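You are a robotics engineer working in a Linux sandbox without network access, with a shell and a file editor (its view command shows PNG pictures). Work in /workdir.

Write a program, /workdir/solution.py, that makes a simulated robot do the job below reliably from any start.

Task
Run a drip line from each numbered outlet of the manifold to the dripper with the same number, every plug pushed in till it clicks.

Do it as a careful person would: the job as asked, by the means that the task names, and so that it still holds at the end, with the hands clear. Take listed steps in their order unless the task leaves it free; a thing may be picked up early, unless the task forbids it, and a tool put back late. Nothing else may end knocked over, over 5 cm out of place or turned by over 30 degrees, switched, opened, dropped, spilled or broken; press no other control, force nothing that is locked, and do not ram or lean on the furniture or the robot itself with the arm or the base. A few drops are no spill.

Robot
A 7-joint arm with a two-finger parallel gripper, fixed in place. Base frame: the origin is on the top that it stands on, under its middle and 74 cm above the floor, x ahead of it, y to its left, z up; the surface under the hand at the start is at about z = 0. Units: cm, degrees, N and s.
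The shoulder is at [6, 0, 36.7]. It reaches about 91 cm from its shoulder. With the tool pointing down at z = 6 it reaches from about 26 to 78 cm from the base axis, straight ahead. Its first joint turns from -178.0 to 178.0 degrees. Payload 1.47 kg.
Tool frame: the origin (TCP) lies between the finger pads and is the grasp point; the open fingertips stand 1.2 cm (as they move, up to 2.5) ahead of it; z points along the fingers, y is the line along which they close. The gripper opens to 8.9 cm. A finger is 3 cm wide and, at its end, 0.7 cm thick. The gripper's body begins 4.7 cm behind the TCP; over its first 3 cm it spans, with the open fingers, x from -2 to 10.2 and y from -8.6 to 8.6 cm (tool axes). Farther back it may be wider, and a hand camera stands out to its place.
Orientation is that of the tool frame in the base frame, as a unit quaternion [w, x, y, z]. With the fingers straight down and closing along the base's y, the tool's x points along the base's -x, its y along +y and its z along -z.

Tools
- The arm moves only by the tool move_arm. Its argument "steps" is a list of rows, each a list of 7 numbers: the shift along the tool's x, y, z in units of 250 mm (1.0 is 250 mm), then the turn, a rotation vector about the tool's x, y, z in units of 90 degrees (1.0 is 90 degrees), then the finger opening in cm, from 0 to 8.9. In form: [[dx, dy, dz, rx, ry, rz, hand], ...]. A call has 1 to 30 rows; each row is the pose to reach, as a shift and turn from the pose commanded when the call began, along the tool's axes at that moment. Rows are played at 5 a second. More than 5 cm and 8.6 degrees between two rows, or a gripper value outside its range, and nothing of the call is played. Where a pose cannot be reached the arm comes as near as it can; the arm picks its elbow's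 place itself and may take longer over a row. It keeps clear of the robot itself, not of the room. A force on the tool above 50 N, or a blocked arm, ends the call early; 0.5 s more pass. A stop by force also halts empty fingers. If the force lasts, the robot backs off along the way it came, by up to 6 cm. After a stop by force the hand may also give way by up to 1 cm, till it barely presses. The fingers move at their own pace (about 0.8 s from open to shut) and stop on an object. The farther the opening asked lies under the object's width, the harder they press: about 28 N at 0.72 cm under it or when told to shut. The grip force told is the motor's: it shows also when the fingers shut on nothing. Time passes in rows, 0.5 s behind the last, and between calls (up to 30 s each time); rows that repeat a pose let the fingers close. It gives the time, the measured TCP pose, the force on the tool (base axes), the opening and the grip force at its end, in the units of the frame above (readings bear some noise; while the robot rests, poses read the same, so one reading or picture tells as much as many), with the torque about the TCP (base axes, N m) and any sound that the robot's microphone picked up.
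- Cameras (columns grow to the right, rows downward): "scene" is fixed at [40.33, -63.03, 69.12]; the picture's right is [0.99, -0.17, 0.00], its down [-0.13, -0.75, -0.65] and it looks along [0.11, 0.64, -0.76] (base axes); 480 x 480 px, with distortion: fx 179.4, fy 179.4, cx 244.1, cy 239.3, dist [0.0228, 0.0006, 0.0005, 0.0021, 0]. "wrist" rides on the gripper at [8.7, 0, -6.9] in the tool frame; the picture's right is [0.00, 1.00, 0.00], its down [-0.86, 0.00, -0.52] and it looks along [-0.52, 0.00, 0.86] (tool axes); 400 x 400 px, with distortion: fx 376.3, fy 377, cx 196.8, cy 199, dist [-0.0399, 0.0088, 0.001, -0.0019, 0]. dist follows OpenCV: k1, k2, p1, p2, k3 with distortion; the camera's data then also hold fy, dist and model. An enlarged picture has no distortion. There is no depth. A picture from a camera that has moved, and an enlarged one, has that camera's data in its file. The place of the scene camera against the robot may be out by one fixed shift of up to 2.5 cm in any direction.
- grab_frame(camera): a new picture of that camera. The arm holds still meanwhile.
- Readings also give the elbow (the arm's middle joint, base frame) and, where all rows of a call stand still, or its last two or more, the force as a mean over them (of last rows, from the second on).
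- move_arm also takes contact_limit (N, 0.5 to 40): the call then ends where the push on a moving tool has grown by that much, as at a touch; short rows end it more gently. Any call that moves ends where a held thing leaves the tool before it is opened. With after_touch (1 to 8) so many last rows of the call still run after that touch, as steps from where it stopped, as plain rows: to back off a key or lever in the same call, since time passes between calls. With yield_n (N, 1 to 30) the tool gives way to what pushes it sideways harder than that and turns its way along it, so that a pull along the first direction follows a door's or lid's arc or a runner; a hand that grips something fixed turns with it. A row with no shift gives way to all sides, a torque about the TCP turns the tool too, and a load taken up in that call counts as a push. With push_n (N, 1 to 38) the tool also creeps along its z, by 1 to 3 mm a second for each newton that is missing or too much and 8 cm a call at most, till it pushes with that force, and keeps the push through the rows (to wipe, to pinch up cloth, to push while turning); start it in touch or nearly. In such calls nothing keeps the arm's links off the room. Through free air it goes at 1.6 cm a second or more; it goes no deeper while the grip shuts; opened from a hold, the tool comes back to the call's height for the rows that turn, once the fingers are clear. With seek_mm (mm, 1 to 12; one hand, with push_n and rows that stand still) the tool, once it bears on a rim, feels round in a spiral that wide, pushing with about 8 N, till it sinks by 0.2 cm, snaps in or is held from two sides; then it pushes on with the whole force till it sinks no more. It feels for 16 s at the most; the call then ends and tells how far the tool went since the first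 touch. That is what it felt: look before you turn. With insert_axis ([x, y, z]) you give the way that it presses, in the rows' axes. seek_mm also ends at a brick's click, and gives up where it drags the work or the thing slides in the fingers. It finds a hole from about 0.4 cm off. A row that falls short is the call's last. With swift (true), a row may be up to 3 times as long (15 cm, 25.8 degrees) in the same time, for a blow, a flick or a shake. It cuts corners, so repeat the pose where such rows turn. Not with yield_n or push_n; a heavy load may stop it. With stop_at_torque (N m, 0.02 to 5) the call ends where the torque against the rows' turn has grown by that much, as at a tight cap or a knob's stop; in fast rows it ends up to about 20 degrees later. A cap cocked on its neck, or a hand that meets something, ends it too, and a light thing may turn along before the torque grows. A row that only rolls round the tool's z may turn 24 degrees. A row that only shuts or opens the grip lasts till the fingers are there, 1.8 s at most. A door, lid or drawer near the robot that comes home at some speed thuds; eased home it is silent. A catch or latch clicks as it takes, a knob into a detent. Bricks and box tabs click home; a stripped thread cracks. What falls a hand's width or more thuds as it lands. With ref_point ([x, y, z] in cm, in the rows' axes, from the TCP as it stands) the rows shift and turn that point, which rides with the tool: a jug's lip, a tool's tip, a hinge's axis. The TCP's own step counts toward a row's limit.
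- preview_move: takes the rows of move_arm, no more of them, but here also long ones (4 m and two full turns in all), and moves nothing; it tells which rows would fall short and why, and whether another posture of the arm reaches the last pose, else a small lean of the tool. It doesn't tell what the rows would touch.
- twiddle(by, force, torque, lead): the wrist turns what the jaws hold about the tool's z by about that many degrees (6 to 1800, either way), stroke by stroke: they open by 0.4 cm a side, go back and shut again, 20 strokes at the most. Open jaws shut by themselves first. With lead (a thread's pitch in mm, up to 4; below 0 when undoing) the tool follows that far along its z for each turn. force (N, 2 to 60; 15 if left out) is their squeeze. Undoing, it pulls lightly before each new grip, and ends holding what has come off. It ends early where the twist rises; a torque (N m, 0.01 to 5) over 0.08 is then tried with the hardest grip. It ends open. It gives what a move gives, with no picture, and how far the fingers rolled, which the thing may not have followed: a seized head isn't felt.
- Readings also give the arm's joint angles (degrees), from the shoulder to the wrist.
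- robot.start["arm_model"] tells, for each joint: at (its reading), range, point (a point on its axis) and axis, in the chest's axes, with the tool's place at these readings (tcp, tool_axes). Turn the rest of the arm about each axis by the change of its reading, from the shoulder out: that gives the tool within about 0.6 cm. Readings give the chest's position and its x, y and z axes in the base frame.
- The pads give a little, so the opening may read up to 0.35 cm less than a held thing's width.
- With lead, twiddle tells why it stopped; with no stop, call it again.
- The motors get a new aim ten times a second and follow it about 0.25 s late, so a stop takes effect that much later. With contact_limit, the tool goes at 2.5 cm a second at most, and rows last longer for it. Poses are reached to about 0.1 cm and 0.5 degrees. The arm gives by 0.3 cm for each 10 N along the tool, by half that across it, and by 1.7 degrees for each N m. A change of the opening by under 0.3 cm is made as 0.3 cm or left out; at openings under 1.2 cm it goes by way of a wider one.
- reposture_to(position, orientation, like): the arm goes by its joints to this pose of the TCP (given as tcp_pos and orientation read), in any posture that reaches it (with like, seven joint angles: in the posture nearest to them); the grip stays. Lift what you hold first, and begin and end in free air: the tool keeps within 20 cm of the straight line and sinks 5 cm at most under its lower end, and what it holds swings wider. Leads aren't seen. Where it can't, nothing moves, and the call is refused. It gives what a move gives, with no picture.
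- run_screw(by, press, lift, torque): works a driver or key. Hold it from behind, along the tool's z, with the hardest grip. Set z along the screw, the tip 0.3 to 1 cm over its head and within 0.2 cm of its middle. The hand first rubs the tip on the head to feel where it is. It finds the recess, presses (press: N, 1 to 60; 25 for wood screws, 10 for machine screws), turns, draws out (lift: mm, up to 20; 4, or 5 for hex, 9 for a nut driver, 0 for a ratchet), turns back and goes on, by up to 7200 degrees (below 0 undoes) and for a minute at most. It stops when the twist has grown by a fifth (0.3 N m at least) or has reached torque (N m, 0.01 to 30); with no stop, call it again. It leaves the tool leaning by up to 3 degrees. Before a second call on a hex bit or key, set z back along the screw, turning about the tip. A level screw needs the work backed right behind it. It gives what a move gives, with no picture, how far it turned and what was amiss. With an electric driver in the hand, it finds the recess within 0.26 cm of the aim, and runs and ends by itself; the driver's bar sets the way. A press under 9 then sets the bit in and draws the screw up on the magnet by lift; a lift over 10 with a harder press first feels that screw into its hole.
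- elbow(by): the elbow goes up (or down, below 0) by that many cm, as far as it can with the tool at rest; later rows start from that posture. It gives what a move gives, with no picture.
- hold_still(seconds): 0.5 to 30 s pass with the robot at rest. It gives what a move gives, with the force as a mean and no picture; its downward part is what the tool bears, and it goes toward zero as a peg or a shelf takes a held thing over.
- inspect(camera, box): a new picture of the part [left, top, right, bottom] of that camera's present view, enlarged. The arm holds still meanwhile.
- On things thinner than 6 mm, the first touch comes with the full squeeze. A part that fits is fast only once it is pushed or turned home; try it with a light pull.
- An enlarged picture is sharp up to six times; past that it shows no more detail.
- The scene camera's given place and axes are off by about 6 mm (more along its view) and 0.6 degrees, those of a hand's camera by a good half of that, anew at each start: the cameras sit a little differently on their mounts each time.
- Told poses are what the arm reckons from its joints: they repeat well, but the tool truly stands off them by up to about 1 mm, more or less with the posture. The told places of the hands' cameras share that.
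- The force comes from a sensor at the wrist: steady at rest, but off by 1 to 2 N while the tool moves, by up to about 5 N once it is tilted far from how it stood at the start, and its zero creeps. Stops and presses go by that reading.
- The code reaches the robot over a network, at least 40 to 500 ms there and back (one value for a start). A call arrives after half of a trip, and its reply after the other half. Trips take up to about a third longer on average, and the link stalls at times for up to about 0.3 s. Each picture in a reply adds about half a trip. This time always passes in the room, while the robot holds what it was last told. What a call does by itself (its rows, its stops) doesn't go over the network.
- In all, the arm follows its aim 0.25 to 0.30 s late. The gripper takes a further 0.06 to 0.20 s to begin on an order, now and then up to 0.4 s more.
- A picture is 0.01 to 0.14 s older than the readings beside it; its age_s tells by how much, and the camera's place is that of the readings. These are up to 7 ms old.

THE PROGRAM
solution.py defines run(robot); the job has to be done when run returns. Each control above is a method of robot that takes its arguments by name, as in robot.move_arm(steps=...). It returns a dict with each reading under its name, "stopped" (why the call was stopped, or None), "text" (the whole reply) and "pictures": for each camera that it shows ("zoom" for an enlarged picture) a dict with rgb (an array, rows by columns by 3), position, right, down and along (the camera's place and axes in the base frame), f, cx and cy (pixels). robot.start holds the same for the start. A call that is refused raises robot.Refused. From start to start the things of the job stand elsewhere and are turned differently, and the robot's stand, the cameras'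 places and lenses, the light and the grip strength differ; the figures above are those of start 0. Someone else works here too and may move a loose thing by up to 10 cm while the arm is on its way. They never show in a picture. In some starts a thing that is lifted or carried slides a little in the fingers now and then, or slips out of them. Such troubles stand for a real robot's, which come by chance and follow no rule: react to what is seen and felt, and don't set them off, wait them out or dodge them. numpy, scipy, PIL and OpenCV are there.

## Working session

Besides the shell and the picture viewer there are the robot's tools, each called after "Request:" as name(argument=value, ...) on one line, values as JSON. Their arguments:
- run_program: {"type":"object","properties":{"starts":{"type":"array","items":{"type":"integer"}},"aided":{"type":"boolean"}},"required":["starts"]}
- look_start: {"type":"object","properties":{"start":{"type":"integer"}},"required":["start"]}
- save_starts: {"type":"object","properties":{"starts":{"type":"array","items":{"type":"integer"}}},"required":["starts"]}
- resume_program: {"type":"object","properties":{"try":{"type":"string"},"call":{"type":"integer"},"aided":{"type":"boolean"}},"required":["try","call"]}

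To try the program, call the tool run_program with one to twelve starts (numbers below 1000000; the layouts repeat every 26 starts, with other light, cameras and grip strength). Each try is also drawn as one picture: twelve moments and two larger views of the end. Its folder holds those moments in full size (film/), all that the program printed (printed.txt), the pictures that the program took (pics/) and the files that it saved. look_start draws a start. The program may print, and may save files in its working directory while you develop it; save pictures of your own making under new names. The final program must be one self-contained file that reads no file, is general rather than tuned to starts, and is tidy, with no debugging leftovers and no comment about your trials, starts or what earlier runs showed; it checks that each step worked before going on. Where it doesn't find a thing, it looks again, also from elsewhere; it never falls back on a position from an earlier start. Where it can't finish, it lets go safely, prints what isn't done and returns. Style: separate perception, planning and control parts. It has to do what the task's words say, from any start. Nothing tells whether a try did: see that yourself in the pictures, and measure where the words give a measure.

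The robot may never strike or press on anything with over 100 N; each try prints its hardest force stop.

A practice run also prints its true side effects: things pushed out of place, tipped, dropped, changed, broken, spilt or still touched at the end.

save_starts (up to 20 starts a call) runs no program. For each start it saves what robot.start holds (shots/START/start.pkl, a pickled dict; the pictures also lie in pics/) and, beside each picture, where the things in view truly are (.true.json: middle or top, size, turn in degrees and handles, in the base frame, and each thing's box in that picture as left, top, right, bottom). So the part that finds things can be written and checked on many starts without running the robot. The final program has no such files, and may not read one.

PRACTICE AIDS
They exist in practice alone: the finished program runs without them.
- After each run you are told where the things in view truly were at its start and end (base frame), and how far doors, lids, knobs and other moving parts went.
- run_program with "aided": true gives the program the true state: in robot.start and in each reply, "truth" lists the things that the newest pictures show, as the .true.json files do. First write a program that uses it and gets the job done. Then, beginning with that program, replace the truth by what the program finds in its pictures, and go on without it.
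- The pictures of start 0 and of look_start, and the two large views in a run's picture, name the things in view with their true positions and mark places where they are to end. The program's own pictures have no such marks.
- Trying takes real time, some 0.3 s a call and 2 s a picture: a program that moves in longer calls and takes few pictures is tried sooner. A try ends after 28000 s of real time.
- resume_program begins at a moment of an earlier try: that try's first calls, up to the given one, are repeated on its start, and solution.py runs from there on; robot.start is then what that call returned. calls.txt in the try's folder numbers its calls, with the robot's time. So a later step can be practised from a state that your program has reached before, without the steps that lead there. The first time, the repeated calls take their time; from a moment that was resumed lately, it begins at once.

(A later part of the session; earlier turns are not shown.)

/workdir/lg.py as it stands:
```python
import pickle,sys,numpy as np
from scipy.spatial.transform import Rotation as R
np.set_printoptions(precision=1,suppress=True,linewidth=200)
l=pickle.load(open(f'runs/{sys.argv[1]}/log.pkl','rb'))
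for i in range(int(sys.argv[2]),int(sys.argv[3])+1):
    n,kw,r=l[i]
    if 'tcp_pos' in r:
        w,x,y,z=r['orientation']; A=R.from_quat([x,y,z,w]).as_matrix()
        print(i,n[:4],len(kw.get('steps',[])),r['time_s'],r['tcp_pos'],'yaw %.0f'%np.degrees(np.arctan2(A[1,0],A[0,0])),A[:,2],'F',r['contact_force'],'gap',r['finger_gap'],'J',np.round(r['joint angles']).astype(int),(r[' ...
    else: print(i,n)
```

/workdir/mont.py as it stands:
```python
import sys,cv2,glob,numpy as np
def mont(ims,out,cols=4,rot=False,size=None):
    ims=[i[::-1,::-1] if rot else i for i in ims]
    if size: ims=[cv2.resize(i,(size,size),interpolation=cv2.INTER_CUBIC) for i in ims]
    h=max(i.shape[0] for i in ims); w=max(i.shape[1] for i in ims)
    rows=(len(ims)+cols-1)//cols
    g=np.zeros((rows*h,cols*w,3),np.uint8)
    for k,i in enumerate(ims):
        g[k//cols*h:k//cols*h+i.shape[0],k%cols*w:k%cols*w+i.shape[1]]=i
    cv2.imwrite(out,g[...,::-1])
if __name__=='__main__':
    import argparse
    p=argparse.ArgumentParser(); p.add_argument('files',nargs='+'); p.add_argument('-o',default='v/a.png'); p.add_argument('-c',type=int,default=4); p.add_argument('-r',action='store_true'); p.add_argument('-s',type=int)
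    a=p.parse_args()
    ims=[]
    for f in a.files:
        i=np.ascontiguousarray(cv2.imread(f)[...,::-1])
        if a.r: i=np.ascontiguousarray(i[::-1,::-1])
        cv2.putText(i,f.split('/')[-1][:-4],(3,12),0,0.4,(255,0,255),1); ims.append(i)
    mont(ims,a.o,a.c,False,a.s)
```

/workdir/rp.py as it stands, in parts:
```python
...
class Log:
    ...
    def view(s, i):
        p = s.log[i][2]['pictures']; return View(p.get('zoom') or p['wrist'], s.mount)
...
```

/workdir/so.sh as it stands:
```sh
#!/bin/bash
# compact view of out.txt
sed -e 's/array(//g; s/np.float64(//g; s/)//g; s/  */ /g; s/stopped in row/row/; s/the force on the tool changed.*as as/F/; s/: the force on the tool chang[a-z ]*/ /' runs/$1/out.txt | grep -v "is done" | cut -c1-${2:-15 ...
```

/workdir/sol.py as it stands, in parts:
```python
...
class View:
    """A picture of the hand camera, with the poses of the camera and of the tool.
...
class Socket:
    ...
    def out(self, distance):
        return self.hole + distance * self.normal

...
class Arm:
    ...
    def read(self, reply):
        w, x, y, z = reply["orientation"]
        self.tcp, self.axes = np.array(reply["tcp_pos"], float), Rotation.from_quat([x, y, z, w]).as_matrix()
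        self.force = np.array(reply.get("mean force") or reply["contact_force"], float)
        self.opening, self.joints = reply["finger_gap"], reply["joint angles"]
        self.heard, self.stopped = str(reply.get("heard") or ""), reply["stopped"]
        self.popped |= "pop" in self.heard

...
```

View /workdir/v/sc.png

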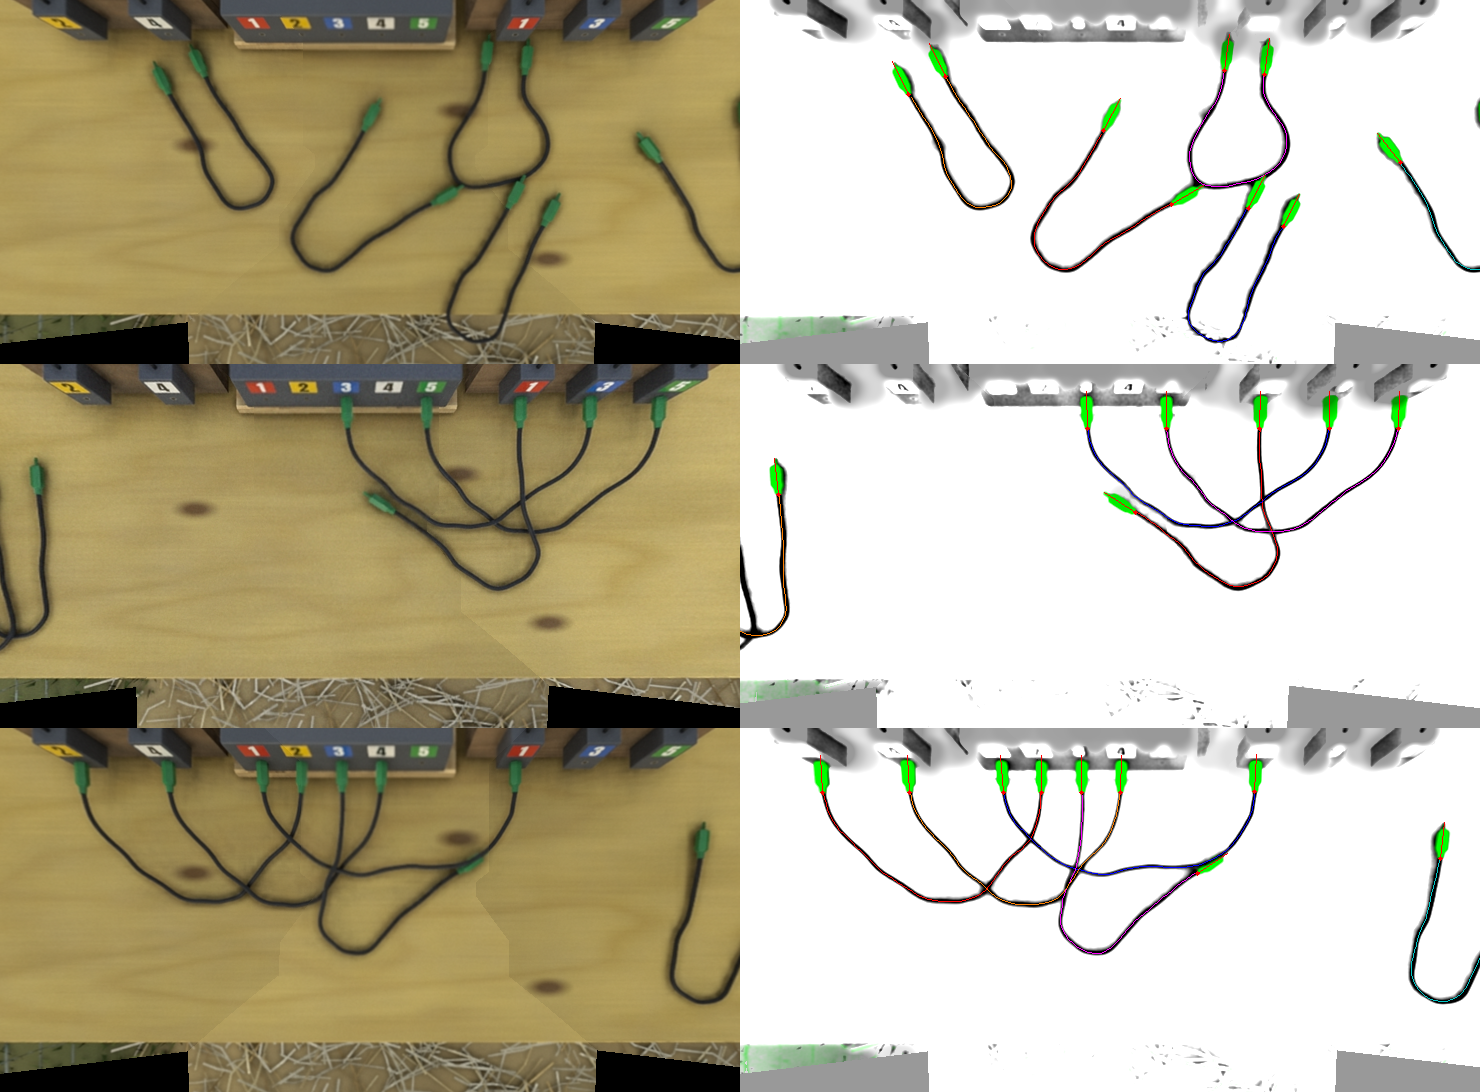

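```bash
cd /workdir && ./so.sh 018_start0 | sed -n '/\[144\]/,/\[172\]/p'; python3 lg.py 018_start0 149 170 | grep move | cut -c1-100; ./so.sh 018_start5 | sed -n '/\[192\]/,/\[216\]/p';  python3 lg.py 018_start5 193 215 | grep move | cut -c1-100; ./so.sh 018_start7 | sed -n '/\[276\]/,/\[320\]/p'
```

```text
 [144] read_scene ('t=324', 10, [2.2, 3.9, 4.4, 3.1], [8.6, 8.6, 8.6]
 [144] closing_moves (['in [ 43. -20.] -61 0', 'pinch [ 45. -23.] -61 14'], [11.4, 15.5]
 [146] find_again ([ 43.06, -19.69], -59, 0.91, [ 0. , -0.11]
 [149] take ([ 43.58, -20.55, 2.7 ], 2.3, 0.0, 'short', 0.0, 1.29
 [151] measure_hold ([-1.07, -0.02, 1.57], [-0.07, -0.02, -0.43], -6.0
 [151] find_hole ('white', [ 31.62, -10.45, 4.56], [ 0. , -0.07, 0. ]
 [154] tip_miss 0.08
 [167] seat_depth 1.72
 [169] heard thud [0.2, -0.4, -0.4]
 [170] REFUSED reposture_to it found no way there; nothing moved
 [172] holds_plug ('white', -10.448458291500694, False
149 move 1 339.8 [43.62, -20.53, 2.68] yaw -59 [ 0. -0. -1.] F [0.2, -0.3, 0.1] gap 1.29 J [-17  32 
150 move 14 350.6 [36.13, -10.36, 6.64] yaw 0 [-0.  0. -1.] F [0.1, -0.8, -0.3] gap 1.29 J [-14  13 
152 move 5 352.5 [35.26, -10.43, 6.12] yaw 0 [ 0.1 -0.  -1. ] F [0.0, -0.8, -0.4] gap 1.29 J [-22  1
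153 move 4 353.9 [35.0, -10.4, 6.14] yaw 0 [ 0.1 -0.  -1. ] F [3.0, -0.7, -1.0] gap 1.29 J [-24  13 
155 move 3 355.3 [34.97, -10.43, 6.17] yaw 0 [ 0.1 -0.  -1. ] F [6.0, -0.6, -1.1] gap 1.29 J [-24  1
156 move 3 356.6 [34.96, -10.42, 6.19] yaw 0 [ 0.1 -0.  -1. ] F [8.1, -1.4, -2.4] gap 1.29 J [-25  1
157 move 3 357.8 [34.95, -10.48, 6.29] yaw 0 [ 0.1  0.  -1. ] F [12.6, 0.3, -2.4] gap 1.29 J [-27  1
158 move 3 359.1 [34.95, -10.49, 6.31] yaw 0 [ 0.1 -0.  -1. ] F [15.7, 1.3, -3.3] gap 1.29 J [-24  1
159 move 3 360.4 [34.97, -10.52, 6.33] yaw 0 [ 0.1  0.  -1. ] F [19.4, 0.4, -5.2] gap 1.24 J [-26  1
160 move 3 361.6 [34.97, -10.5, 6.33] yaw 0 [ 0.1 -0.  -1. ] F [22.1, 1.3, -4.7] gap 1.24 J [-26  13
161 move 3 362.9 [34.97, -10.48, 6.33] yaw 0 [ 0.1 -0.  -1. ] F [25.9, 0.3, -5.0] gap 1.24 J [-24  1
162 move 3 364.1 [34.96, -10.47, 6.35] yaw 1 [ 0.1 -0.  -1. ] F [28.7, 0.5, -4.2] gap 1.24 J [-25  1
163 move 3 365.4 [34.93, -10.51, 6.39] yaw 0 [ 0.1 -0.  -1. ] F [32.1, 1.4, -4.0] gap 1.24 J [-24  1
164 move 3 366.6 [34.92, -10.49, 6.44] yaw 0 [ 0.1 -0.  -1. ] F [35.3, 0.6, -5.2] gap 1.24 J [-25  1
165 move 7 368.7 [34.91, -10.46, 6.36] yaw 0 [ 0.1 -0.  -1. ] F [2.6, -0.7, 0.4] gap 1.24 J [-25  13
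166 move 1 369.7 [34.77, -10.47, 6.31] yaw 0 [ 0.1 -0.  -1. ] F [0.3, -0.6, -0.4] gap 2.12 J [-26  1
168 move 4 375.5 [34.79, -10.53, 18.52] yaw 0 [ 0.1 -0.  -1. ] F [0.3, -0.6, -0.8] gap 2.12 J [-24 -
169 move 2 377.4 [34.72, -10.51, 18.48] yaw 0 [ 0.1 -0.  -1. ] F [0.2, -0.4, -0.4] gap 8.88 J [-24 -
 [192] take ([43.23, 47.91, 2.7 ], 2.3, 1.17, 'short', 0.27, 1.2
 [194] measure_hold ([-1.04, 0.14, 1.67], [-0.04, 0.14, -0.6 ], -3.7
 [194] find_hole ('blue', [31.59, 34.97, 4.52], [ 0.02, 0.03, -0.03]
 [197] tip_miss 0.08
 [212] seat_depth 1.34
 [214] heard thud [-0.9, 0.2, -0.3]
 [216] holds_plug ('blue', 34.96565094516868, False
193 move 14 495.0 [35.99, 34.99, 6.84] yaw -0 [ 0. -0. -1.] F [-1.0, 0.5, -0.5] gap 1.2 J [ 77  31 -
195 move 5 496.9 [35.15, 35.12, 6.19] yaw 0 [ 0. -0. -1.] F [-0.6, 0.5, -0.2] gap 1.2 J [ 79  31 -25
196 move 4 498.4 [34.97, 35.04, 6.21] yaw 0 [ 0.  0. -1.] F [3.5, 1.0, -0.9] gap 1.2 J [ 80  31 -25 
198 move 3 499.9 [34.96, 35.03, 6.23] yaw 0 [ 0.  0. -1.] F [6.8, 0.2, -2.3] gap 1.2 J [ 80  31 -25 
199 move 3 501.2 [34.95, 35.02, 6.25] yaw -0 [ 0.1  0.  -1. ] F [10.7, 0.1, -1.9] gap 1.2 J [ 80  31
200 move 3 502.4 [34.99, 34.99, 6.28] yaw -0 [ 0.  0. -1.] F [14.9, 0.5, -3.5] gap 1.2 J [ 80  31 -2
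201 move 3 503.7 [34.99, 35.0, 6.29] yaw 0 [ 0.  0. -1.] F [18.7, 1.1, -4.3] gap 1.2 J [ 80  31 -25 
202 move 3 505.0 [35.0, 34.99, 6.27] yaw -0 [ 0. -0. -1.] F [20.8, 0.5, -3.0] gap 1.2 J [ 80  31 -25
203 move 3 506.3 [34.93, 35.0, 6.37] yaw 0 [ 0.  0. -1.] F [24.2, 1.2, -3.3] gap 1.2 J [ 80  31 -26 
204 move 3 507.5 [34.89, 34.98, 6.41] yaw -0 [ 0.  0. -1.] F [27.5, -0.1, -0.6] gap 1.2 J [ 80  31 -
205 move 3 508.8 [34.82, 34.97, 6.47] yaw -0 [ 0.  0. -1.] F [28.9, -0.5, -0.6] gap 1.2 J [ 80  31 -
206 move 3 510.1 [34.64, 34.99, 6.57] yaw 0 [ 0.  0. -1.] F [30.7, 0.7, -0.4] gap 1.2 J [ 81  30 -26
207 move 3 511.4 [34.48, 35.0, 6.65] yaw 0 [ 0. -0. -1.] F [31.8, -0.3, 1.1] gap 1.2 J [ 81  30 -26 
208 move 3 512.6 [34.21, 34.96, 6.71] yaw 0 [ 0.  0. -1.] F [32.0, -0.2, 1.6] gap 1.2 J [ 81  30 -26
209 move 3 513.9 [34.03, 34.97, 6.77] yaw 0 [ 0.  0. -1.] F [31.7, 0.1, 2.6] gap 1.2 J [ 81  29 -26 
210 move 6 515.8 [34.03, 34.99, 6.76] yaw 0 [ 0.  0. -1.] F [2.6, -0.2, -0.4] gap 1.2 J [ 81  29 -25
211 move 1 517.1 [33.8, 35.08, 6.66] yaw 0 [ 0.  0. -1.] F [-0.7, 0.0, -0.3] gap 2.16 J [ 81  29 -25
213 move 3 522.7 [33.89, 35.03, 18.55] yaw 0 [ 0.  0. -1.] F [-0.8, 0.5, -0.5] gap 2.16 J [ 93  10 -
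214 move 2 524.6 [33.92, 35.01, 18.54] yaw 0 [ 0.  0. -1.] F [-0.9, 0.2, -0.3] gap 8.88 J [ 93  10 -
 [276] take ([ 42.99, -10.19, 2.7 ], 2.3, 1.55, 'short', 0.34, 1.28
 [278] measure_hold ([-0.97, 0.05, 2.36], [0.03, 0.05, 0.02], -0.1
 [278] find_hole ('blue', [31.64, 3. , 4.49], [ 0.02, 0.02, -0.03]
 [282] tip_miss 0.1
 [301] seat_depth 1.57
 [304] REFUSED reposture_to it found no way there; nothing moved
 [306] holds_plug ('blue', 3.0005662957507093, True
 [322] heard snap [27.4, 0.5, -0.1]
 [325] seat_depth 1.16
 [333] read_scene ('t=754', 10, [5.6, 4.8, 1.6, 2.6, 2.5], [10.7, 10.7, 11.7, 11.7, 10.7, 10.7, 11.7, 11.7]
 [333] opening_moves ['in [44. 14.] 31 1', 'park [44. 14.] 31 16', 'park [40. 25.] 4 17']
 [335] find_again ([43.93, 14.33], 32, 0.9, [-0.05, 0.18]
 [338] take ([44.78, 14.86, 2.7 ], 2.3, 0.0, 'short', 0.0, 1.21
 [342] measure_hold ([-1.06, 0.03, 1.94], [-0.06, 0.03, -0.06], 0.2
 [342] find_hole ('green', [ 31.69, -15.86, 4.53], [-0. , -0.02, -0. ]
 [346] tip_miss 0.13
 [354] heard snap [20.4, 1.4, -2.3]
 [357] seat_depth 1.16
 [365] read_scene ('t=830', 10, [6.0, 5.3, 5.1, 1.6, 2.3], [13.1, 11.9, 11.9, 11.3, 11.3, 11.9, 11.9, 11.3, 11.3]
 [365] closing_moves (['in [42. -0.] -54 12', 'pinch [49. -9.] -54 17'], [10.2, 15.4]
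 [367] find_again ([41.83, -0.44], -54, 0.9, [-0.09, 0.05]
 [369] STOP row 14: the force on the tool chan [42.47, -1.16, 2.88] [-1.2, 0.2, 2.7]
 [370] take ([42.43, -1.25, 2.7 ], 2.3, 1.8, 'short', 0.18, 1.47
 [371] STOP row 1 [42.61, -1.12, 4.47] [1.4, -0.8, -0.3]
Setback: the carry ended early (row 1: Fked; the commanded pose now lies on the row's line, as far along as the tool got.
 [371] resting_place [45.71 1.88]
 [372] STOP row 2 [42.71, -2.05, 4.34] [0.8, 4.0, 1.1]
 [373] STOP row 3 [42.45, -1.86, 3.33] [-2.5, 1.7, 1.5]
 [382] read_scene ('t=869', 10, [6.6, 4.7, 4.4, 1.4, 1.9], [12.8, 11.1, 11.1, 12.8, 12.8, 11.1, 11.1, 13.4, 13.4]
 [382] closing_moves (['pinch [ 49. -10.] -55 18', 'in [42. -1.] -55 37'], [10.5, 15. ]
 [382] trailing_place ([47.81, -6.14], -59.801193761755115
 [384] tube_grasp ([48.98, -9.89, 2.59], 0.0
 [388] take ([48.98, -9.89, 2.59], 1.6, 0.0, 'short', 0.0, 0.53
 [399] read_scene ('t=909', 10, [5.8, 4.6, 4.0, 1.3, 1.4], [13.5, 11.4, 11.4, 11.4, 11.4, 11.4, 11.4, 11.4, 11.4]
 [399] closing_moves (['pinch [ 51. -10.] -51 28'], [ 8.4, 16.6]
 [399] trailing_place ([49.7 , -9.38], -59.801193761755115
 [401] tube_grasp ([50.85, -9.65, 2.59], 0.0
 [404] take ([50.85, -9.65, 2.59], 1.6, 0.0, 'short', 0.0, 0.53
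 [415] read_scene ('t=946', 10, [6.6, 5.5, 5.4, 0.3, 1.9], [14.3, 11.5, 11.5, 10.7, 10.7, 11.5, 11.5, 10.7, 10.7]
 [415] closing_moves (['pinch [ 52. -12.] -40 37'], [ 6.2, 14.6]
 [415] trailing_place ([ 50.83, -11.32], -59.801193761755115
 [417] tube_grasp ([ 51.42, -10.93, 2.59], 0.0
 [420] take ([ 51.42, -10.93, 2.59], 1.6, 0.0, 'short', 0.0, 0.53
 [431] read_scene ('t=983', 10, [5.5, 5.2, 5.3, 1.6, 2.4], [12.6, 11.3, 11.3, 10.6, 10.6, 11.3, 11.3, 10.6, 10.6]
 [431] closing_moves (['in [43. 3.] -65 0', 'pinch [45. -1.] -65 38'], [11.1, 18.8]
 [433] find_again ([42.63, 3.02], -65, 0.9, [-0.11, 0.09]
 [436] take ([43.05, 2.11, 2.7 ], 2.3, 0.0, 'short', 0.0, 1.36
 [438] measure_hold ([-1. , 0.02, 2. ], [ 0. , 0.02, -0. ], -0.1
 [438] find_hole ('green', [31.62, 10.98, 4.49], [ 0.02, -0.03, -0.03]
 [442] tip_miss 0.07
 [448] heard snap [12.7, 0.1, -2.9]
 [451] seat_depth 1.24
 [459] read_scene ('t=1039', 10, [4.6, 5.3, 5.3, 0.7, 2.1], [15.1, 15.1, 11.5, 11.5, 10.7, 10.7, 11.5, 11.5, 10.7, 10.7]
cpu 78 calls 460
```

```bash
cd /workdir && cat > t4.py <<'EOF'
from rp import *
import re, glob
# every measure_hold / tip_miss with the truth beside it
for d in sorted(glob.glob('runs/018_start*')):
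    d=d[5:]; log=pickle.load(open(f'runs/{d}/log.pkl','rb')); T=open(f'runs/{d}/out.txt').read().split('\n')
    for k,l in enumerate(T):
        m=re.match(r'\s+\[(\d+)\] measure_hold \(array\(\[(.*?)\]\).*, (\S+)\)$',l)
        if not m: continue
        i=int(m[1]); r=log[i][2]; v=View(r['pictures']['zoom'],0)
        t=min([t for t in r['truth'] if 'plug' in t['name']],key=lambda t:np.linalg.norm(np.array(t['centre'])-v.tcp))
        loc=(np.array(t['centre'])-v.tcp)@v.tool
        est=np.array([float(x) for x in m[2].split(',')])
        snap=next((x for x in T[k+1:k+7] if 'snap' in x or 'seat_depth' in x or 'Setback' in x),'')
        if abs(float(m[3]))>2 or 'snap' not in snap or abs(est[2]-loc[2])>0.15: print(d[4:],i,'est',est,m[3],'true',loc,'tilt',t['tilt'],'yaw',t['yaw'],snap.strip()[:45])
L=Log('018_start0'); L5=Log('018_start5'); L7=Log('018_start7')
mont([L.view(i).rgb.astype(np.uint8) for i in (151,154,167)]+[L5.view(i).rgb.astype(np.uint8) for i in (194,197,212)]+[L7.view(i).rgb.astype(np.uint8) for i in (278,282,301)],'v/a.png',3,size=400)
for LL,ii in ((L,(154,167)),(L5,(197,212)),(L7,(282,301))):
  for i in ii:
    v=LL.view(i); t=min([t for t in LL.log[i][2]['truth'] if 'plug' in t['name']],key=lambda t:np.linalg.norm(np.array(t['centre'])-v.tcp)); print(i,t['centre'],t['tilt'],t['yaw'])
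EOF
python3 t4.py
```

```text
start0 151 est [-1.07 -0.02  1.57] -6.0 true [-1.24 -0.06  1.98] tilt 90 yaw 90.0 [167] seat_depth 1.72
start0 246 est [-1.08  0.    1.93] 0.3 true [-1.25 -0.04  2.15] tilt 90 yaw 89.0 [256] heard snap [10.2, -1.8, -1.7]
start0 327 est [-1.1   0.03  1.83] -4.3 true [-1.18 -0.04  1.84] tilt 95 yaw -90.0 [337] heard snap [11.0, 0.9, 1.7]
start0 357 est [-1.17  0.    1.82] -3.7 true [-1.26 -0.05  1.97] tilt 94 yaw -89.0 [367] heard snap [11.7, -0.2, -0.9]
start0 404 est [-1.29  0.02  1.75] -8.3 true [-1.29  0.02  1.76] tilt 98 yaw -94.0 [415] heard snap [11.9, 1.5, -2.7]
start1 158 est [-1.4  -0.02  2.29] 0.8 true [-1.12  0.02  1.93] tilt 87 yaw 90.0 [172] heard snap [7.3, 0.6, -2.5]
start1 164 est [-0.93 -0.02  1.86] 2.7 true [-1.12 -0.    1.99] tilt 87 yaw 89.0 [172] heard snap [7.3, 0.6, -2.5]
start1 305 est [-1.07 -0.    1.77] 8.4 true [-1.3   0.01  1.9 ] tilt 82 yaw 90.0 [315] heard snap [12.5, -0.4, -3.1]
start1 528 est [-1.07  0.01  1.9 ] -1.9 true [-1.34  0.01  2.08] tilt 92 yaw 90.0 [538] heard snap [11.5, -0.2, -4.0]
start14 314 est [-0.95  0.02  2.44] -0.4 true [-0.83  0.12  2.46] tilt 90 yaw 90.0 Setback: the plug doesn't sit well in the fin
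start14 349 est [-1.06  0.    1.83] 6.3 true [-1.06  0.08  1.91] tilt 84 yaw 88.0 [363] heard snap [26.3, 1.2, -3.3]
start14 383 est [-1.12  0.02  1.82] -4.8 true [-1.05  0.14  1.88] tilt 95 yaw 90.0 [393] heard snap [9.9, 1.3, -1.7]
start4 269 est [-1.   -0.01  2.45] 0.0 true [-0.96  0.06  2.39] tilt 89 yaw 90.0 Setback: the plug doesn't sit well in the fin
start4 432 est [-0.99 -0.    1.84] 8.1 true [-1.06  0.06  1.85] tilt 82 yaw 90.0 [447] heard snap [24.5, 1.2, -3.3]
start4 465 est [-1.02  0.01  1.88] 5.5 true [-1.07  0.13  1.92] tilt 85 yaw 91.0 [476] heard snap [16.4, -1.6, -1.2]
start5 165 est [-0.99  0.01  1.94] -2.8 true [-1.19 -0.    2.06] tilt 93 yaw 90.0 [176] heard snap [12.8, 0.4, -1.1]
start5 194 est [-1.04  0.14  1.67] -3.7 true [-1.34  0.01  2.02] tilt 90 yaw 90.0 [212] seat_depth 1.34
start5 425 est [-1.04 -0.01  1.86] -4.9 true [-1.2  -0.    1.84] tilt 95 yaw -91.0 [435] heard snap [11.6, 1.2, -3.1]
start7 161 est [-0.95  0.02  2.04] 0.2 true [-1.15 -0.03  2.2 ] tilt 90 yaw 90.0 [171] heard snap [12.0, 1.0, -1.7]
start7 278 est [-0.97  0.05  2.36] -0.1 true [-1.09  0.03  2.39] tilt 90 yaw 90.0 [301] seat_depth 1.57
154 [33.8, -10.4, 4.1] 86 89.0
167 [33.9, -10.4, 4.7] 93 73.0
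197 [33.8, 35.0, 4.1] 88 91.0
212 [33.9, 35.1, 4.7] 92 114.0
282 [33.6, 3.0, 4.5] 89 90.0
301 [33.1, 2.9, 4.6] 88 88.0
```

View /workdir/v/a.png

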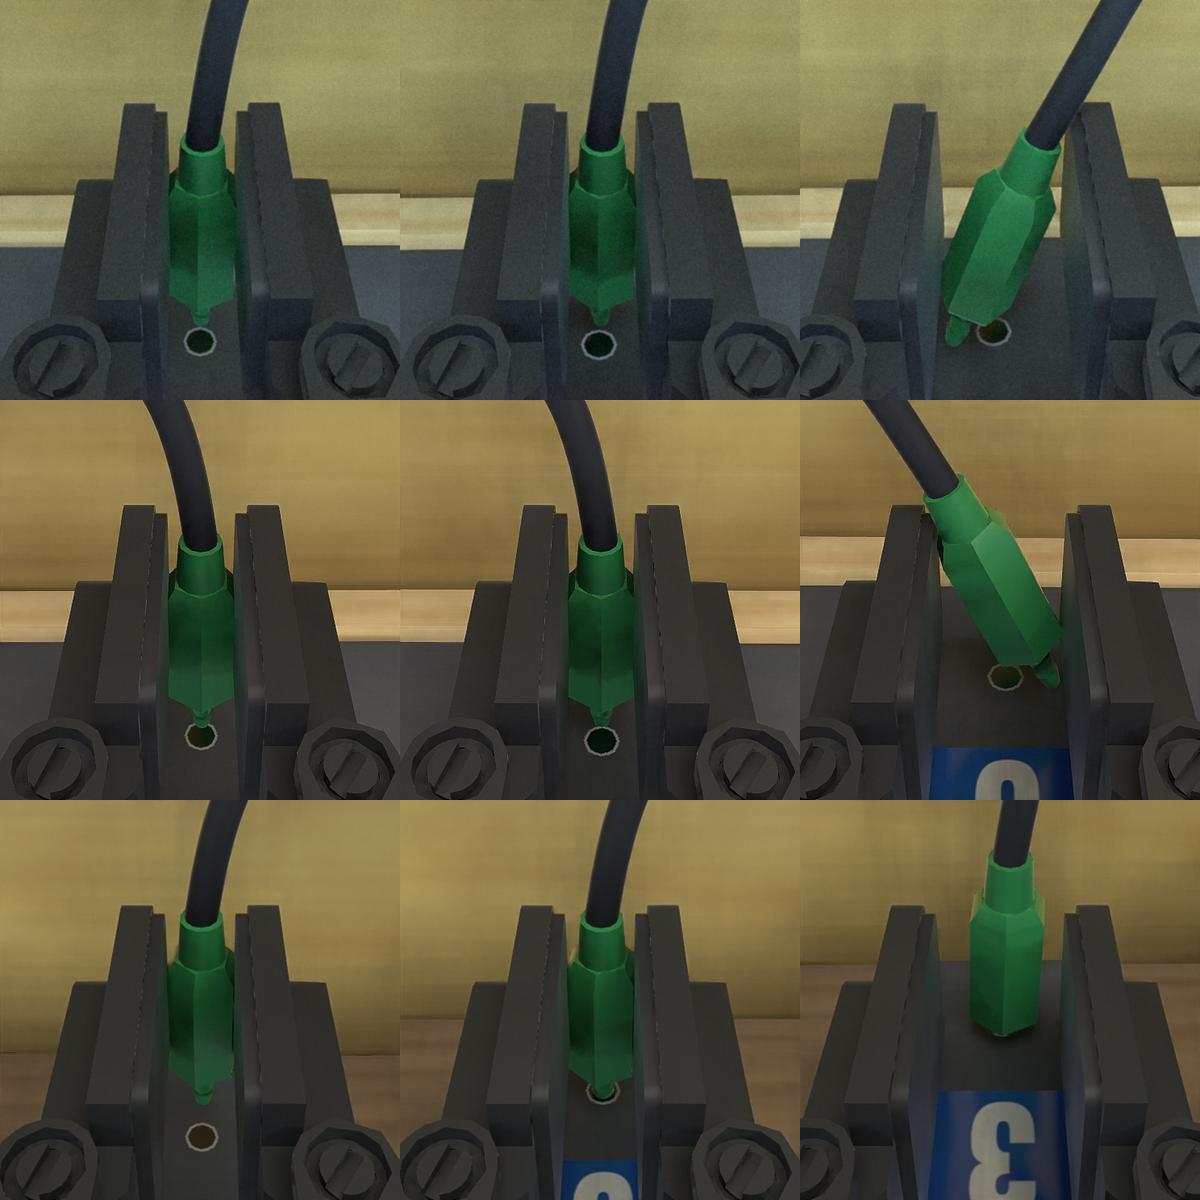

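```bash
cd /workdir && wc -l src/*.py && cat src/a_head.py src/b_sockets.py
```

```text
  151 src/a_head.py
  181 src/b_sockets.py
  167 src/c_table.py
  211 src/d_trace.py
  112 src/e_close.py
  426 src/f_plan.py
  316 src/g_control.py
  254 src/h_job.py
 1818 total
"""Run a drip line from each outlet of the manifold to the dripper with the same number.

The hand camera reads the numbered sockets once. Then, plug by plug, the program maps the table,
follows the lines, takes a plug, lines it up with its hole and pushes until it clicks.
Lengths are in cm, angles in degrees and forces in N, all in the base frame unless told otherwise.
"""
from dataclasses import dataclass
from itertools import combinations, product

import cv2
import numpy as np
from scipy.optimize import least_squares
from scipy.spatial import cKDTree
from scipy.spatial.transform import Rotation

# ======================================================================================
# Dimensions of the robot and of the parts
# ======================================================================================

SHOULDER = np.array([6.0, 0.0, 36.7])
ARM_LENGTH = 64.9                   # shoulder to wrist centre, stretched
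WRIST_BACK, WRIST_SIDE = 24.7, 7.6  # wrist centre from the TCP: against the tool's z, and across it
WIDE_OPEN = 8.9
FINGER_REACH = 2.53                 # fingertips ahead of the TCP at small openings
FINGER_WIDTH = 3.0
FINGER_THICKNESS = 0.8
CAMERA_PLACE = np.array([8.7, 0.0, -7.0])   # tool frame
CAMERA_TILT = 31.14                 # between the camera's axis and the tool's z
CAMERA_AXES = Rotation.from_euler("YZ", [-CAMERA_TILT, 90], degrees=True).as_matrix()
FINGER_CORNER = (0.32, 0.13)        # slopes to the side and down beyond which wide open fingers show
MARK_GAP = 6.0                      # opening at which the fingertips serve as calibration marks
MARK = np.array([1.59, 3.75, 1.93])         # outer fingertip corner at that opening, tool frame

PLUG_LENGTH = 4.6
PLUG_RADIUS = 0.7
PLUG_PROFILE = ((-2.3, 0.14), (-1.35, 0.2), (-1.3, 0.6), (1.1, 0.65), (1.15, 0.45), (2.3, 0.38))
SEATED_DEPTH = 1.05                 # middle of a clicked plug in front of the socket's face
TIP_RADIUS = 0.16
TAIL_MARK = 0.22                    # over the axis, where the tube is seen to leave the plug
TUBE_RADIUS = 0.28
TUBE_LENGTH = 38.0                  # between the tails of a line's two plugs
LABEL_WIDTH = 2.85
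HOLE_BELOW_LABEL = 2.68
HOLE_RADIUS = 0.27
STRIP_DEPTH = 35.0                  # of the table in front of the sockets
STRIP_BEYOND = 27.0                 # of the table past the ends of their row
UP = np.array([0.0, 0.0, 1.0])
LEFT = np.array([0.0, 1.0, 0.0])


# ======================================================================================
# Geometry
# ======================================================================================

def unit(v):
    return v / np.linalg.norm(v, axis=-1, keepdims=True)


def heading(yaw):
    """The level unit vector at this angle from the base's x."""
    return np.array([np.cos(np.radians(yaw)), np.sin(np.radians(yaw)), 0.0])


def yaw_of(v):
    return float(np.degrees(np.arctan2(v[1], v[0])))


def wrap(angle):
    return (angle + 180.0) % 360.0 - 180.0


def turn_vector(matrix):
    return Rotation.from_matrix(matrix).as_rotvec(degrees=True)


def turn_matrix(vector):
    return Rotation.from_rotvec(vector, degrees=True).as_matrix()


def tool_axes(yaw, pitch=0.0, roll=0.0):
    """Fingers down and the tool's x along yaw; pitch leans the fingers to -x, roll to its left."""
    lean = Rotation.from_euler("ZXY", [yaw, roll, pitch], degrees=True).as_matrix()
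    return lean @ np.diag([1.0, -1.0, -1.0])


class View:
    """A picture of the hand camera, with the poses of the camera and of the tool.

    mount is how far the camera truly sits from its told place, in the tool frame.
    """

    def __init__(self, picture, mount):
        self.rgb = np.asarray(picture["rgb"], np.float32)
        u, _, vt = np.linalg.svd(np.array([picture["right"], picture["down"], picture["along"]]).T)
        self.axes = u @ vt
        self.tool = self.axes @ CAMERA_AXES.T
        self.tcp = np.asarray(picture["position"], float) - self.tool @ CAMERA_PLACE
        self.origin = self.from_tool(CAMERA_PLACE + mount)
        self.focal = np.array([picture["f"], picture.get("fy") or picture["f"]], float)
        self.centre = np.array([picture["cx"], picture["cy"]], float)
        dist = picture.get("dist")
        self.dist = np.zeros(5) if dist is None else np.asarray(dist, float)

    def from_tool(self, points):
        return self.tcp + points @ self.tool.T

    def project(self, points):
        local = (np.asarray(points, float) - self.origin) @ self.axes
        x, y = (np.clip(local[..., k] / np.maximum(local[..., 2], 1e-3), -2, 2) for k in (0, 1))
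        k1, k2, p1, p2 = self.dist[:4]
        r2 = x * x + y * y
        radial = 1 + k1 * r2 + k2 * r2 * r2
        bent = np.stack([x * radial + 2 * p1 * x * y + p2 * (r2 + 2 * x * x),
                         y * radial + 2 * p2 * x * y + p1 * (r2 + 2 * y * y)], -1)
        return bent * self.focal + self.centre

    def ray(self, pixels):
        pixels = np.asarray(pixels, float)
        matrix = np.array([[self.focal[0], 0, self.centre[0]], [0, self.focal[1], self.centre[1]], [0, 0, 1]])
        flat = cv2.undistortPoints(pixels.reshape(-1, 1, 2), matrix, self.dist).reshape(-1, 2)
        return unit(np.c_[flat, np.ones(len(flat))] @ self.axes.T).reshape(pixels.shape[:-1] + (3,))

    def on_plane(self, pixels, point, normal):
        ray = self.ray(pixels)
        return self.origin + ray * (((point - self.origin) @ normal) / (ray @ normal))[..., None]

    def sample(self, points):
        """Colours at a grid of points in the room."""
        pixels = self.project(points).astype(np.float32)
        return cv2.remap(self.rgb, pixels, None, cv2.INTER_CUBIC, borderMode=cv2.BORDER_REPLICATE)

    def margin(self, points):
        """How many pixels the points lie inside the picture, and outside the wide open fingers."""
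        pixels = self.project(points)
        inside = np.minimum(pixels, np.array(self.rgb.shape[1::-1]) - 1 - pixels).min(-1)
        x, y = np.moveaxis((pixels - self.centre) / self.focal, -1, 0)
        return np.minimum(inside, self.focal[0] * np.maximum(FINGER_CORNER[0] - np.abs(x), FINGER_CORNER[1] - y))


def meet(origins, rays):
    """The point nearest to all the rays."""
    across = np.eye(3) - rays[:, :, None] * rays[:, None, :]
    return np.linalg.solve(across.sum(0), np.einsum("nij,nj->i", across, origins))


def patch_grid(centre, right, up, half_width, half_height, step):
    """Points of a flat patch, laid out as the pixels of a picture."""
    across = np.arange(-half_width, half_width + step / 2, step)
    down = np.arange(half_height, -half_height - step / 2, -step)
    return centre + across[None, :, None] * right + down[:, None, None] * up


# ======================================================================================
# Perception: the hand camera's mount
# ======================================================================================

def fingertip_template(side, whole, zoom):
    """Edge filter for a fingertip's outline: all of it, or only its outer corner."""
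    v, u = np.mgrid[-5 * zoom:28 * zoom + 1, -36 * zoom:36 * zoom + 1] / zoom
    inward = -side * u
    depth = np.minimum(v, (inward + 0.42 * v) / np.hypot(1, 0.42))
    if whole:
        depth = np.minimum(depth, 25 + 0.15 * v - inward)
    soft, band = (1.5, 4.0) if whole else (0.5, 2.0)
    weight = -np.clip(depth / soft, -1, 1) * np.exp(-(depth / band) ** 2) * (v < 24) * (whole | (inward < 14))
    return (weight / np.where(weight > 0, weight[weight > 0].sum(), -weight[weight < 0].sum())).astype(np.float32)


def find_fingertip(brightness, side, guess):
    """Pixel of a fingertip's outer corner, and the contrast of its edges."""
    zoom = 4
    padded = np.pad(brightness, 70, mode="edge")
    left, top = int(guess[0]) - 62, int(guess[1]) - 35
    window = padded[top + 70:top + 165, left + 70:left + 194]
    window = cv2.resize(window, None, fx=zoom, fy=zoom, interpolation=cv2.INTER_CUBIC)
    rough = cv2.matchTemplate(window, fingertip_template(side, True, zoom), cv2.TM_CCORR)
    near = cv2.circle(np.zeros(rough.shape, np.uint8), cv2.minMaxLoc(rough)[3], 3 * zoom, 1, -1)
    fine = cv2.matchTemplate(window, fingertip_template(side, False, zoom), cv2.TM_CCORR)
    _, contrast, _, best = cv2.minMaxLoc(fine, near)
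    return np.array([left + 36, top + 5]) + (np.array(best) + 0.5) / zoom - 0.5, contrast


def mount_from_fingers(views):
    """The camera's true place against that of the views, from the fingertips at MARK_GAP, or None.

    The views differ only in their background, so their brightest pixels show the bare fingers.
    """
    view = views[-1]
    brightness = np.max([v.rgb[..., 0] / np.median(v.rgb[..., 0]) for v in views], axis=0)
    marks = view.from_tool(np.array([MARK * [1, side, 1] for side in (-1, 1)]))
    found = [find_fingertip(brightness, side, guess) for side, guess in zip((-1, 1), view.project(marks))]
    pixels = np.array([pixel for pixel, _ in found])
    if min(contrast for _, contrast in found) < 0.25 or abs(pixels[0, 1] - pixels[1, 1]) > 4:
        return None
    return (meet(marks, view.ray(pixels)) - view.origin) @ view.tool


# ======================================================================================
# Perception: numbered sockets
# ======================================================================================

LABEL_COLOURS = {
    "red": lambda r, g, b: r - g,
    "yellow": lambda r, g, b: np.minimum(r, g) - b,
    "blue": lambda r, g, b: b - r,
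    "green": lambda r, g, b: 1.5 * (g - np.maximum(r, b)),
    "white": lambda r, g, b: np.minimum(np.minimum(r, g), b) - 70,
}


@dataclass
class Sighting:
    """One label in one picture."""
    colour: str
    origin: np.ndarray
    ray: np.ndarray
    place: np.ndarray       # rough, from the label's apparent size
    digit: np.ndarray       # the squared-up digit, zero mean and unit norm
    quality: float


@dataclass(eq=False)
class Socket:
    colour: str
    digit: np.ndarray
    hole: np.ndarray
    normal: np.ndarray      # out of the face
    filled: bool = False
    clicked: bool = False
    proven: bool = False    # its line was clearly seen to lead to its partner
    pushes: int = 0         # on the plug that is in it

    def out(self, distance):
        return self.hole + distance * self.normal

    def empty(self):
        self.filled, self.clicked, self.proven, self.pushes = False, False, False, 0


def read_label(view, colour, contour):
    """A Sighting if the outline is that of an upright label with a digit on a dark face."""
    hull = cv2.convexHull(contour)[:, 0]
    if not 200 < cv2.contourArea(hull) < 4000 or hull.min() < 3 or hull.max() > len(view.rgb) - 4:
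        return None
    rays = view.ray(hull)
    if rays[:, 0].max() > -0.2:
        return None
    slopes = rays[:, 1:] / -rays[:, :1]
    distance = LABEL_WIDTH / np.ptp(slopes[:, 0])
    moments = cv2.moments((slopes * distance).astype(np.float32))
    height = np.ptp(slopes[:, 1]) * distance
    fill = moments["m00"] / (LABEL_WIDTH * height)
    offset = np.array([-distance, moments["m10"] / moments["m00"], moments["m01"] / moments["m00"]])
    place = view.origin + offset
    if fill < 0.92 or not 0.7 < height / LABEL_WIDTH < 1.05 or not 3.5 < place[2] < 12:
        return None
    strength = LABEL_COLOURS[colour]
    inside = view.sample(patch_grid(place, heading(90), UP, 1.0, 0.95, 0.1))
    face = view.sample(patch_grid(place - 1.85 * UP, heading(90), UP, 0.8, 0.2, 0.1)).mean((0, 1))
    paper = np.median(inside[:, [0, 1, -2, -1]], axis=(0, 1))
    ink = strength(*inside.transpose(2, 0, 1))
    right_colour = strength(*paper) >= max(other(*paper) for other in LABEL_COLOURS.values())
    grey_face = strength(*face) < 0.45 * strength(*paper) and np.ptp(face) < 0.45 * face.max()
    if not (right_colour and grey_face and 0.1 < np.mean(ink < 0.55 * strength(*paper)) < 0.6):
        return None
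    digit = ink - ink.mean()
    return Sighting(colour, view.origin, unit(offset), place, digit / np.linalg.norm(digit), fill)


def find_labels(view):
    """All labels in a picture taken from the front."""
    zoom = 3
    smooth = cv2.resize(cv2.GaussianBlur(view.rgb, (0, 0), 0.6), None, fx=zoom, fy=zoom, interpolation=cv2.INTER_CUBIC)
    found = []
    for colour, strength in LABEL_COLOURS.items():
        level = strength(*smooth.transpose(2, 0, 1))
        for threshold in (30, 45, 60, 80, 100, 125):
            contours, _ = cv2.findContours((level > threshold).astype(np.uint8), cv2.RETR_EXTERNAL, cv2.CHAIN_APPROX_SIMPLE)
            outlines = [((c + 0.5) / zoom - 0.5).astype(np.float32) for c in contours if len(c) > 12]
            found += filter(None, (read_label(view, colour, outline) for outline in outlines))
    labels = []
    for sighting in sorted(found, key=lambda s: -s.quality):
        if all(np.linalg.norm(sighting.ray - other.ray) > 0.04 for other in labels):
            labels.append(sighting)
    return labels


def locate_sockets(sightings):
    """Sockets, ordered along y, from labels that were seen from at least two places."""
    groups = []
    for sighting in sorted(sightings, key=lambda s: -s.quality):
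        for group in groups:
            if group[0].colour == sighting.colour and np.linalg.norm(group[0].place - sighting.place) < 6:
                group.append(sighting)
                break
        else:
            groups.append([sighting])
    sockets = []
    for group in groups:
        origins, rays = np.array([s.origin for s in group]), np.array([s.ray for s in group])
        if (rays @ rays.T).min() < np.cos(np.radians(8)):
            hole = meet(origins, rays) - HOLE_BELOW_LABEL * UP
            digit = np.mean([s.digit for s in group], axis=0)
            sockets.append(Socket(group[0].colour, digit / np.linalg.norm(digit), hole, heading(0)))
    if len(sockets) > 2:
        straighten_row(sockets)
    return sorted(sockets, key=lambda s: s.hole[1])


def straighten_row(sockets):
    """Give the sockets the direction of their row, and smooth those that lie in it."""
    holes = np.array([s.hole for s in sockets])
    slope = np.median([(a[0] - b[0]) / (a[1] - b[1]) for a, b in combinations(holes, 2) if abs(a[1] - b[1]) > 2])
    normal = unit(np.array([1.0, -slope, 0.0]))
    depth, height = np.median(holes @ normal), np.median(holes[:, 2])
    for socket in sockets:
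        socket.normal = normal
        off = (socket.hole @ normal - depth) * normal + (socket.hole[2] - height) * UP
        if np.linalg.norm(off) < 0.8:
            socket.hole = socket.hole - off


def pair_sockets(sockets):
    """Pairs of sockets whose labels bear the same digit on the same colour."""
    likeness = [(np.sum(a.digit * b.digit), a, b) for a, b in combinations(sockets, 2) if a.colour == b.colour]
    pairs, used = [], set()
    for score, a, b in sorted(likeness, key=lambda item: -item[0]):
        if score > 0.5 and a not in used and b not in used:
            pairs.append((a, b))
            used |= {a, b}
    return pairs
```

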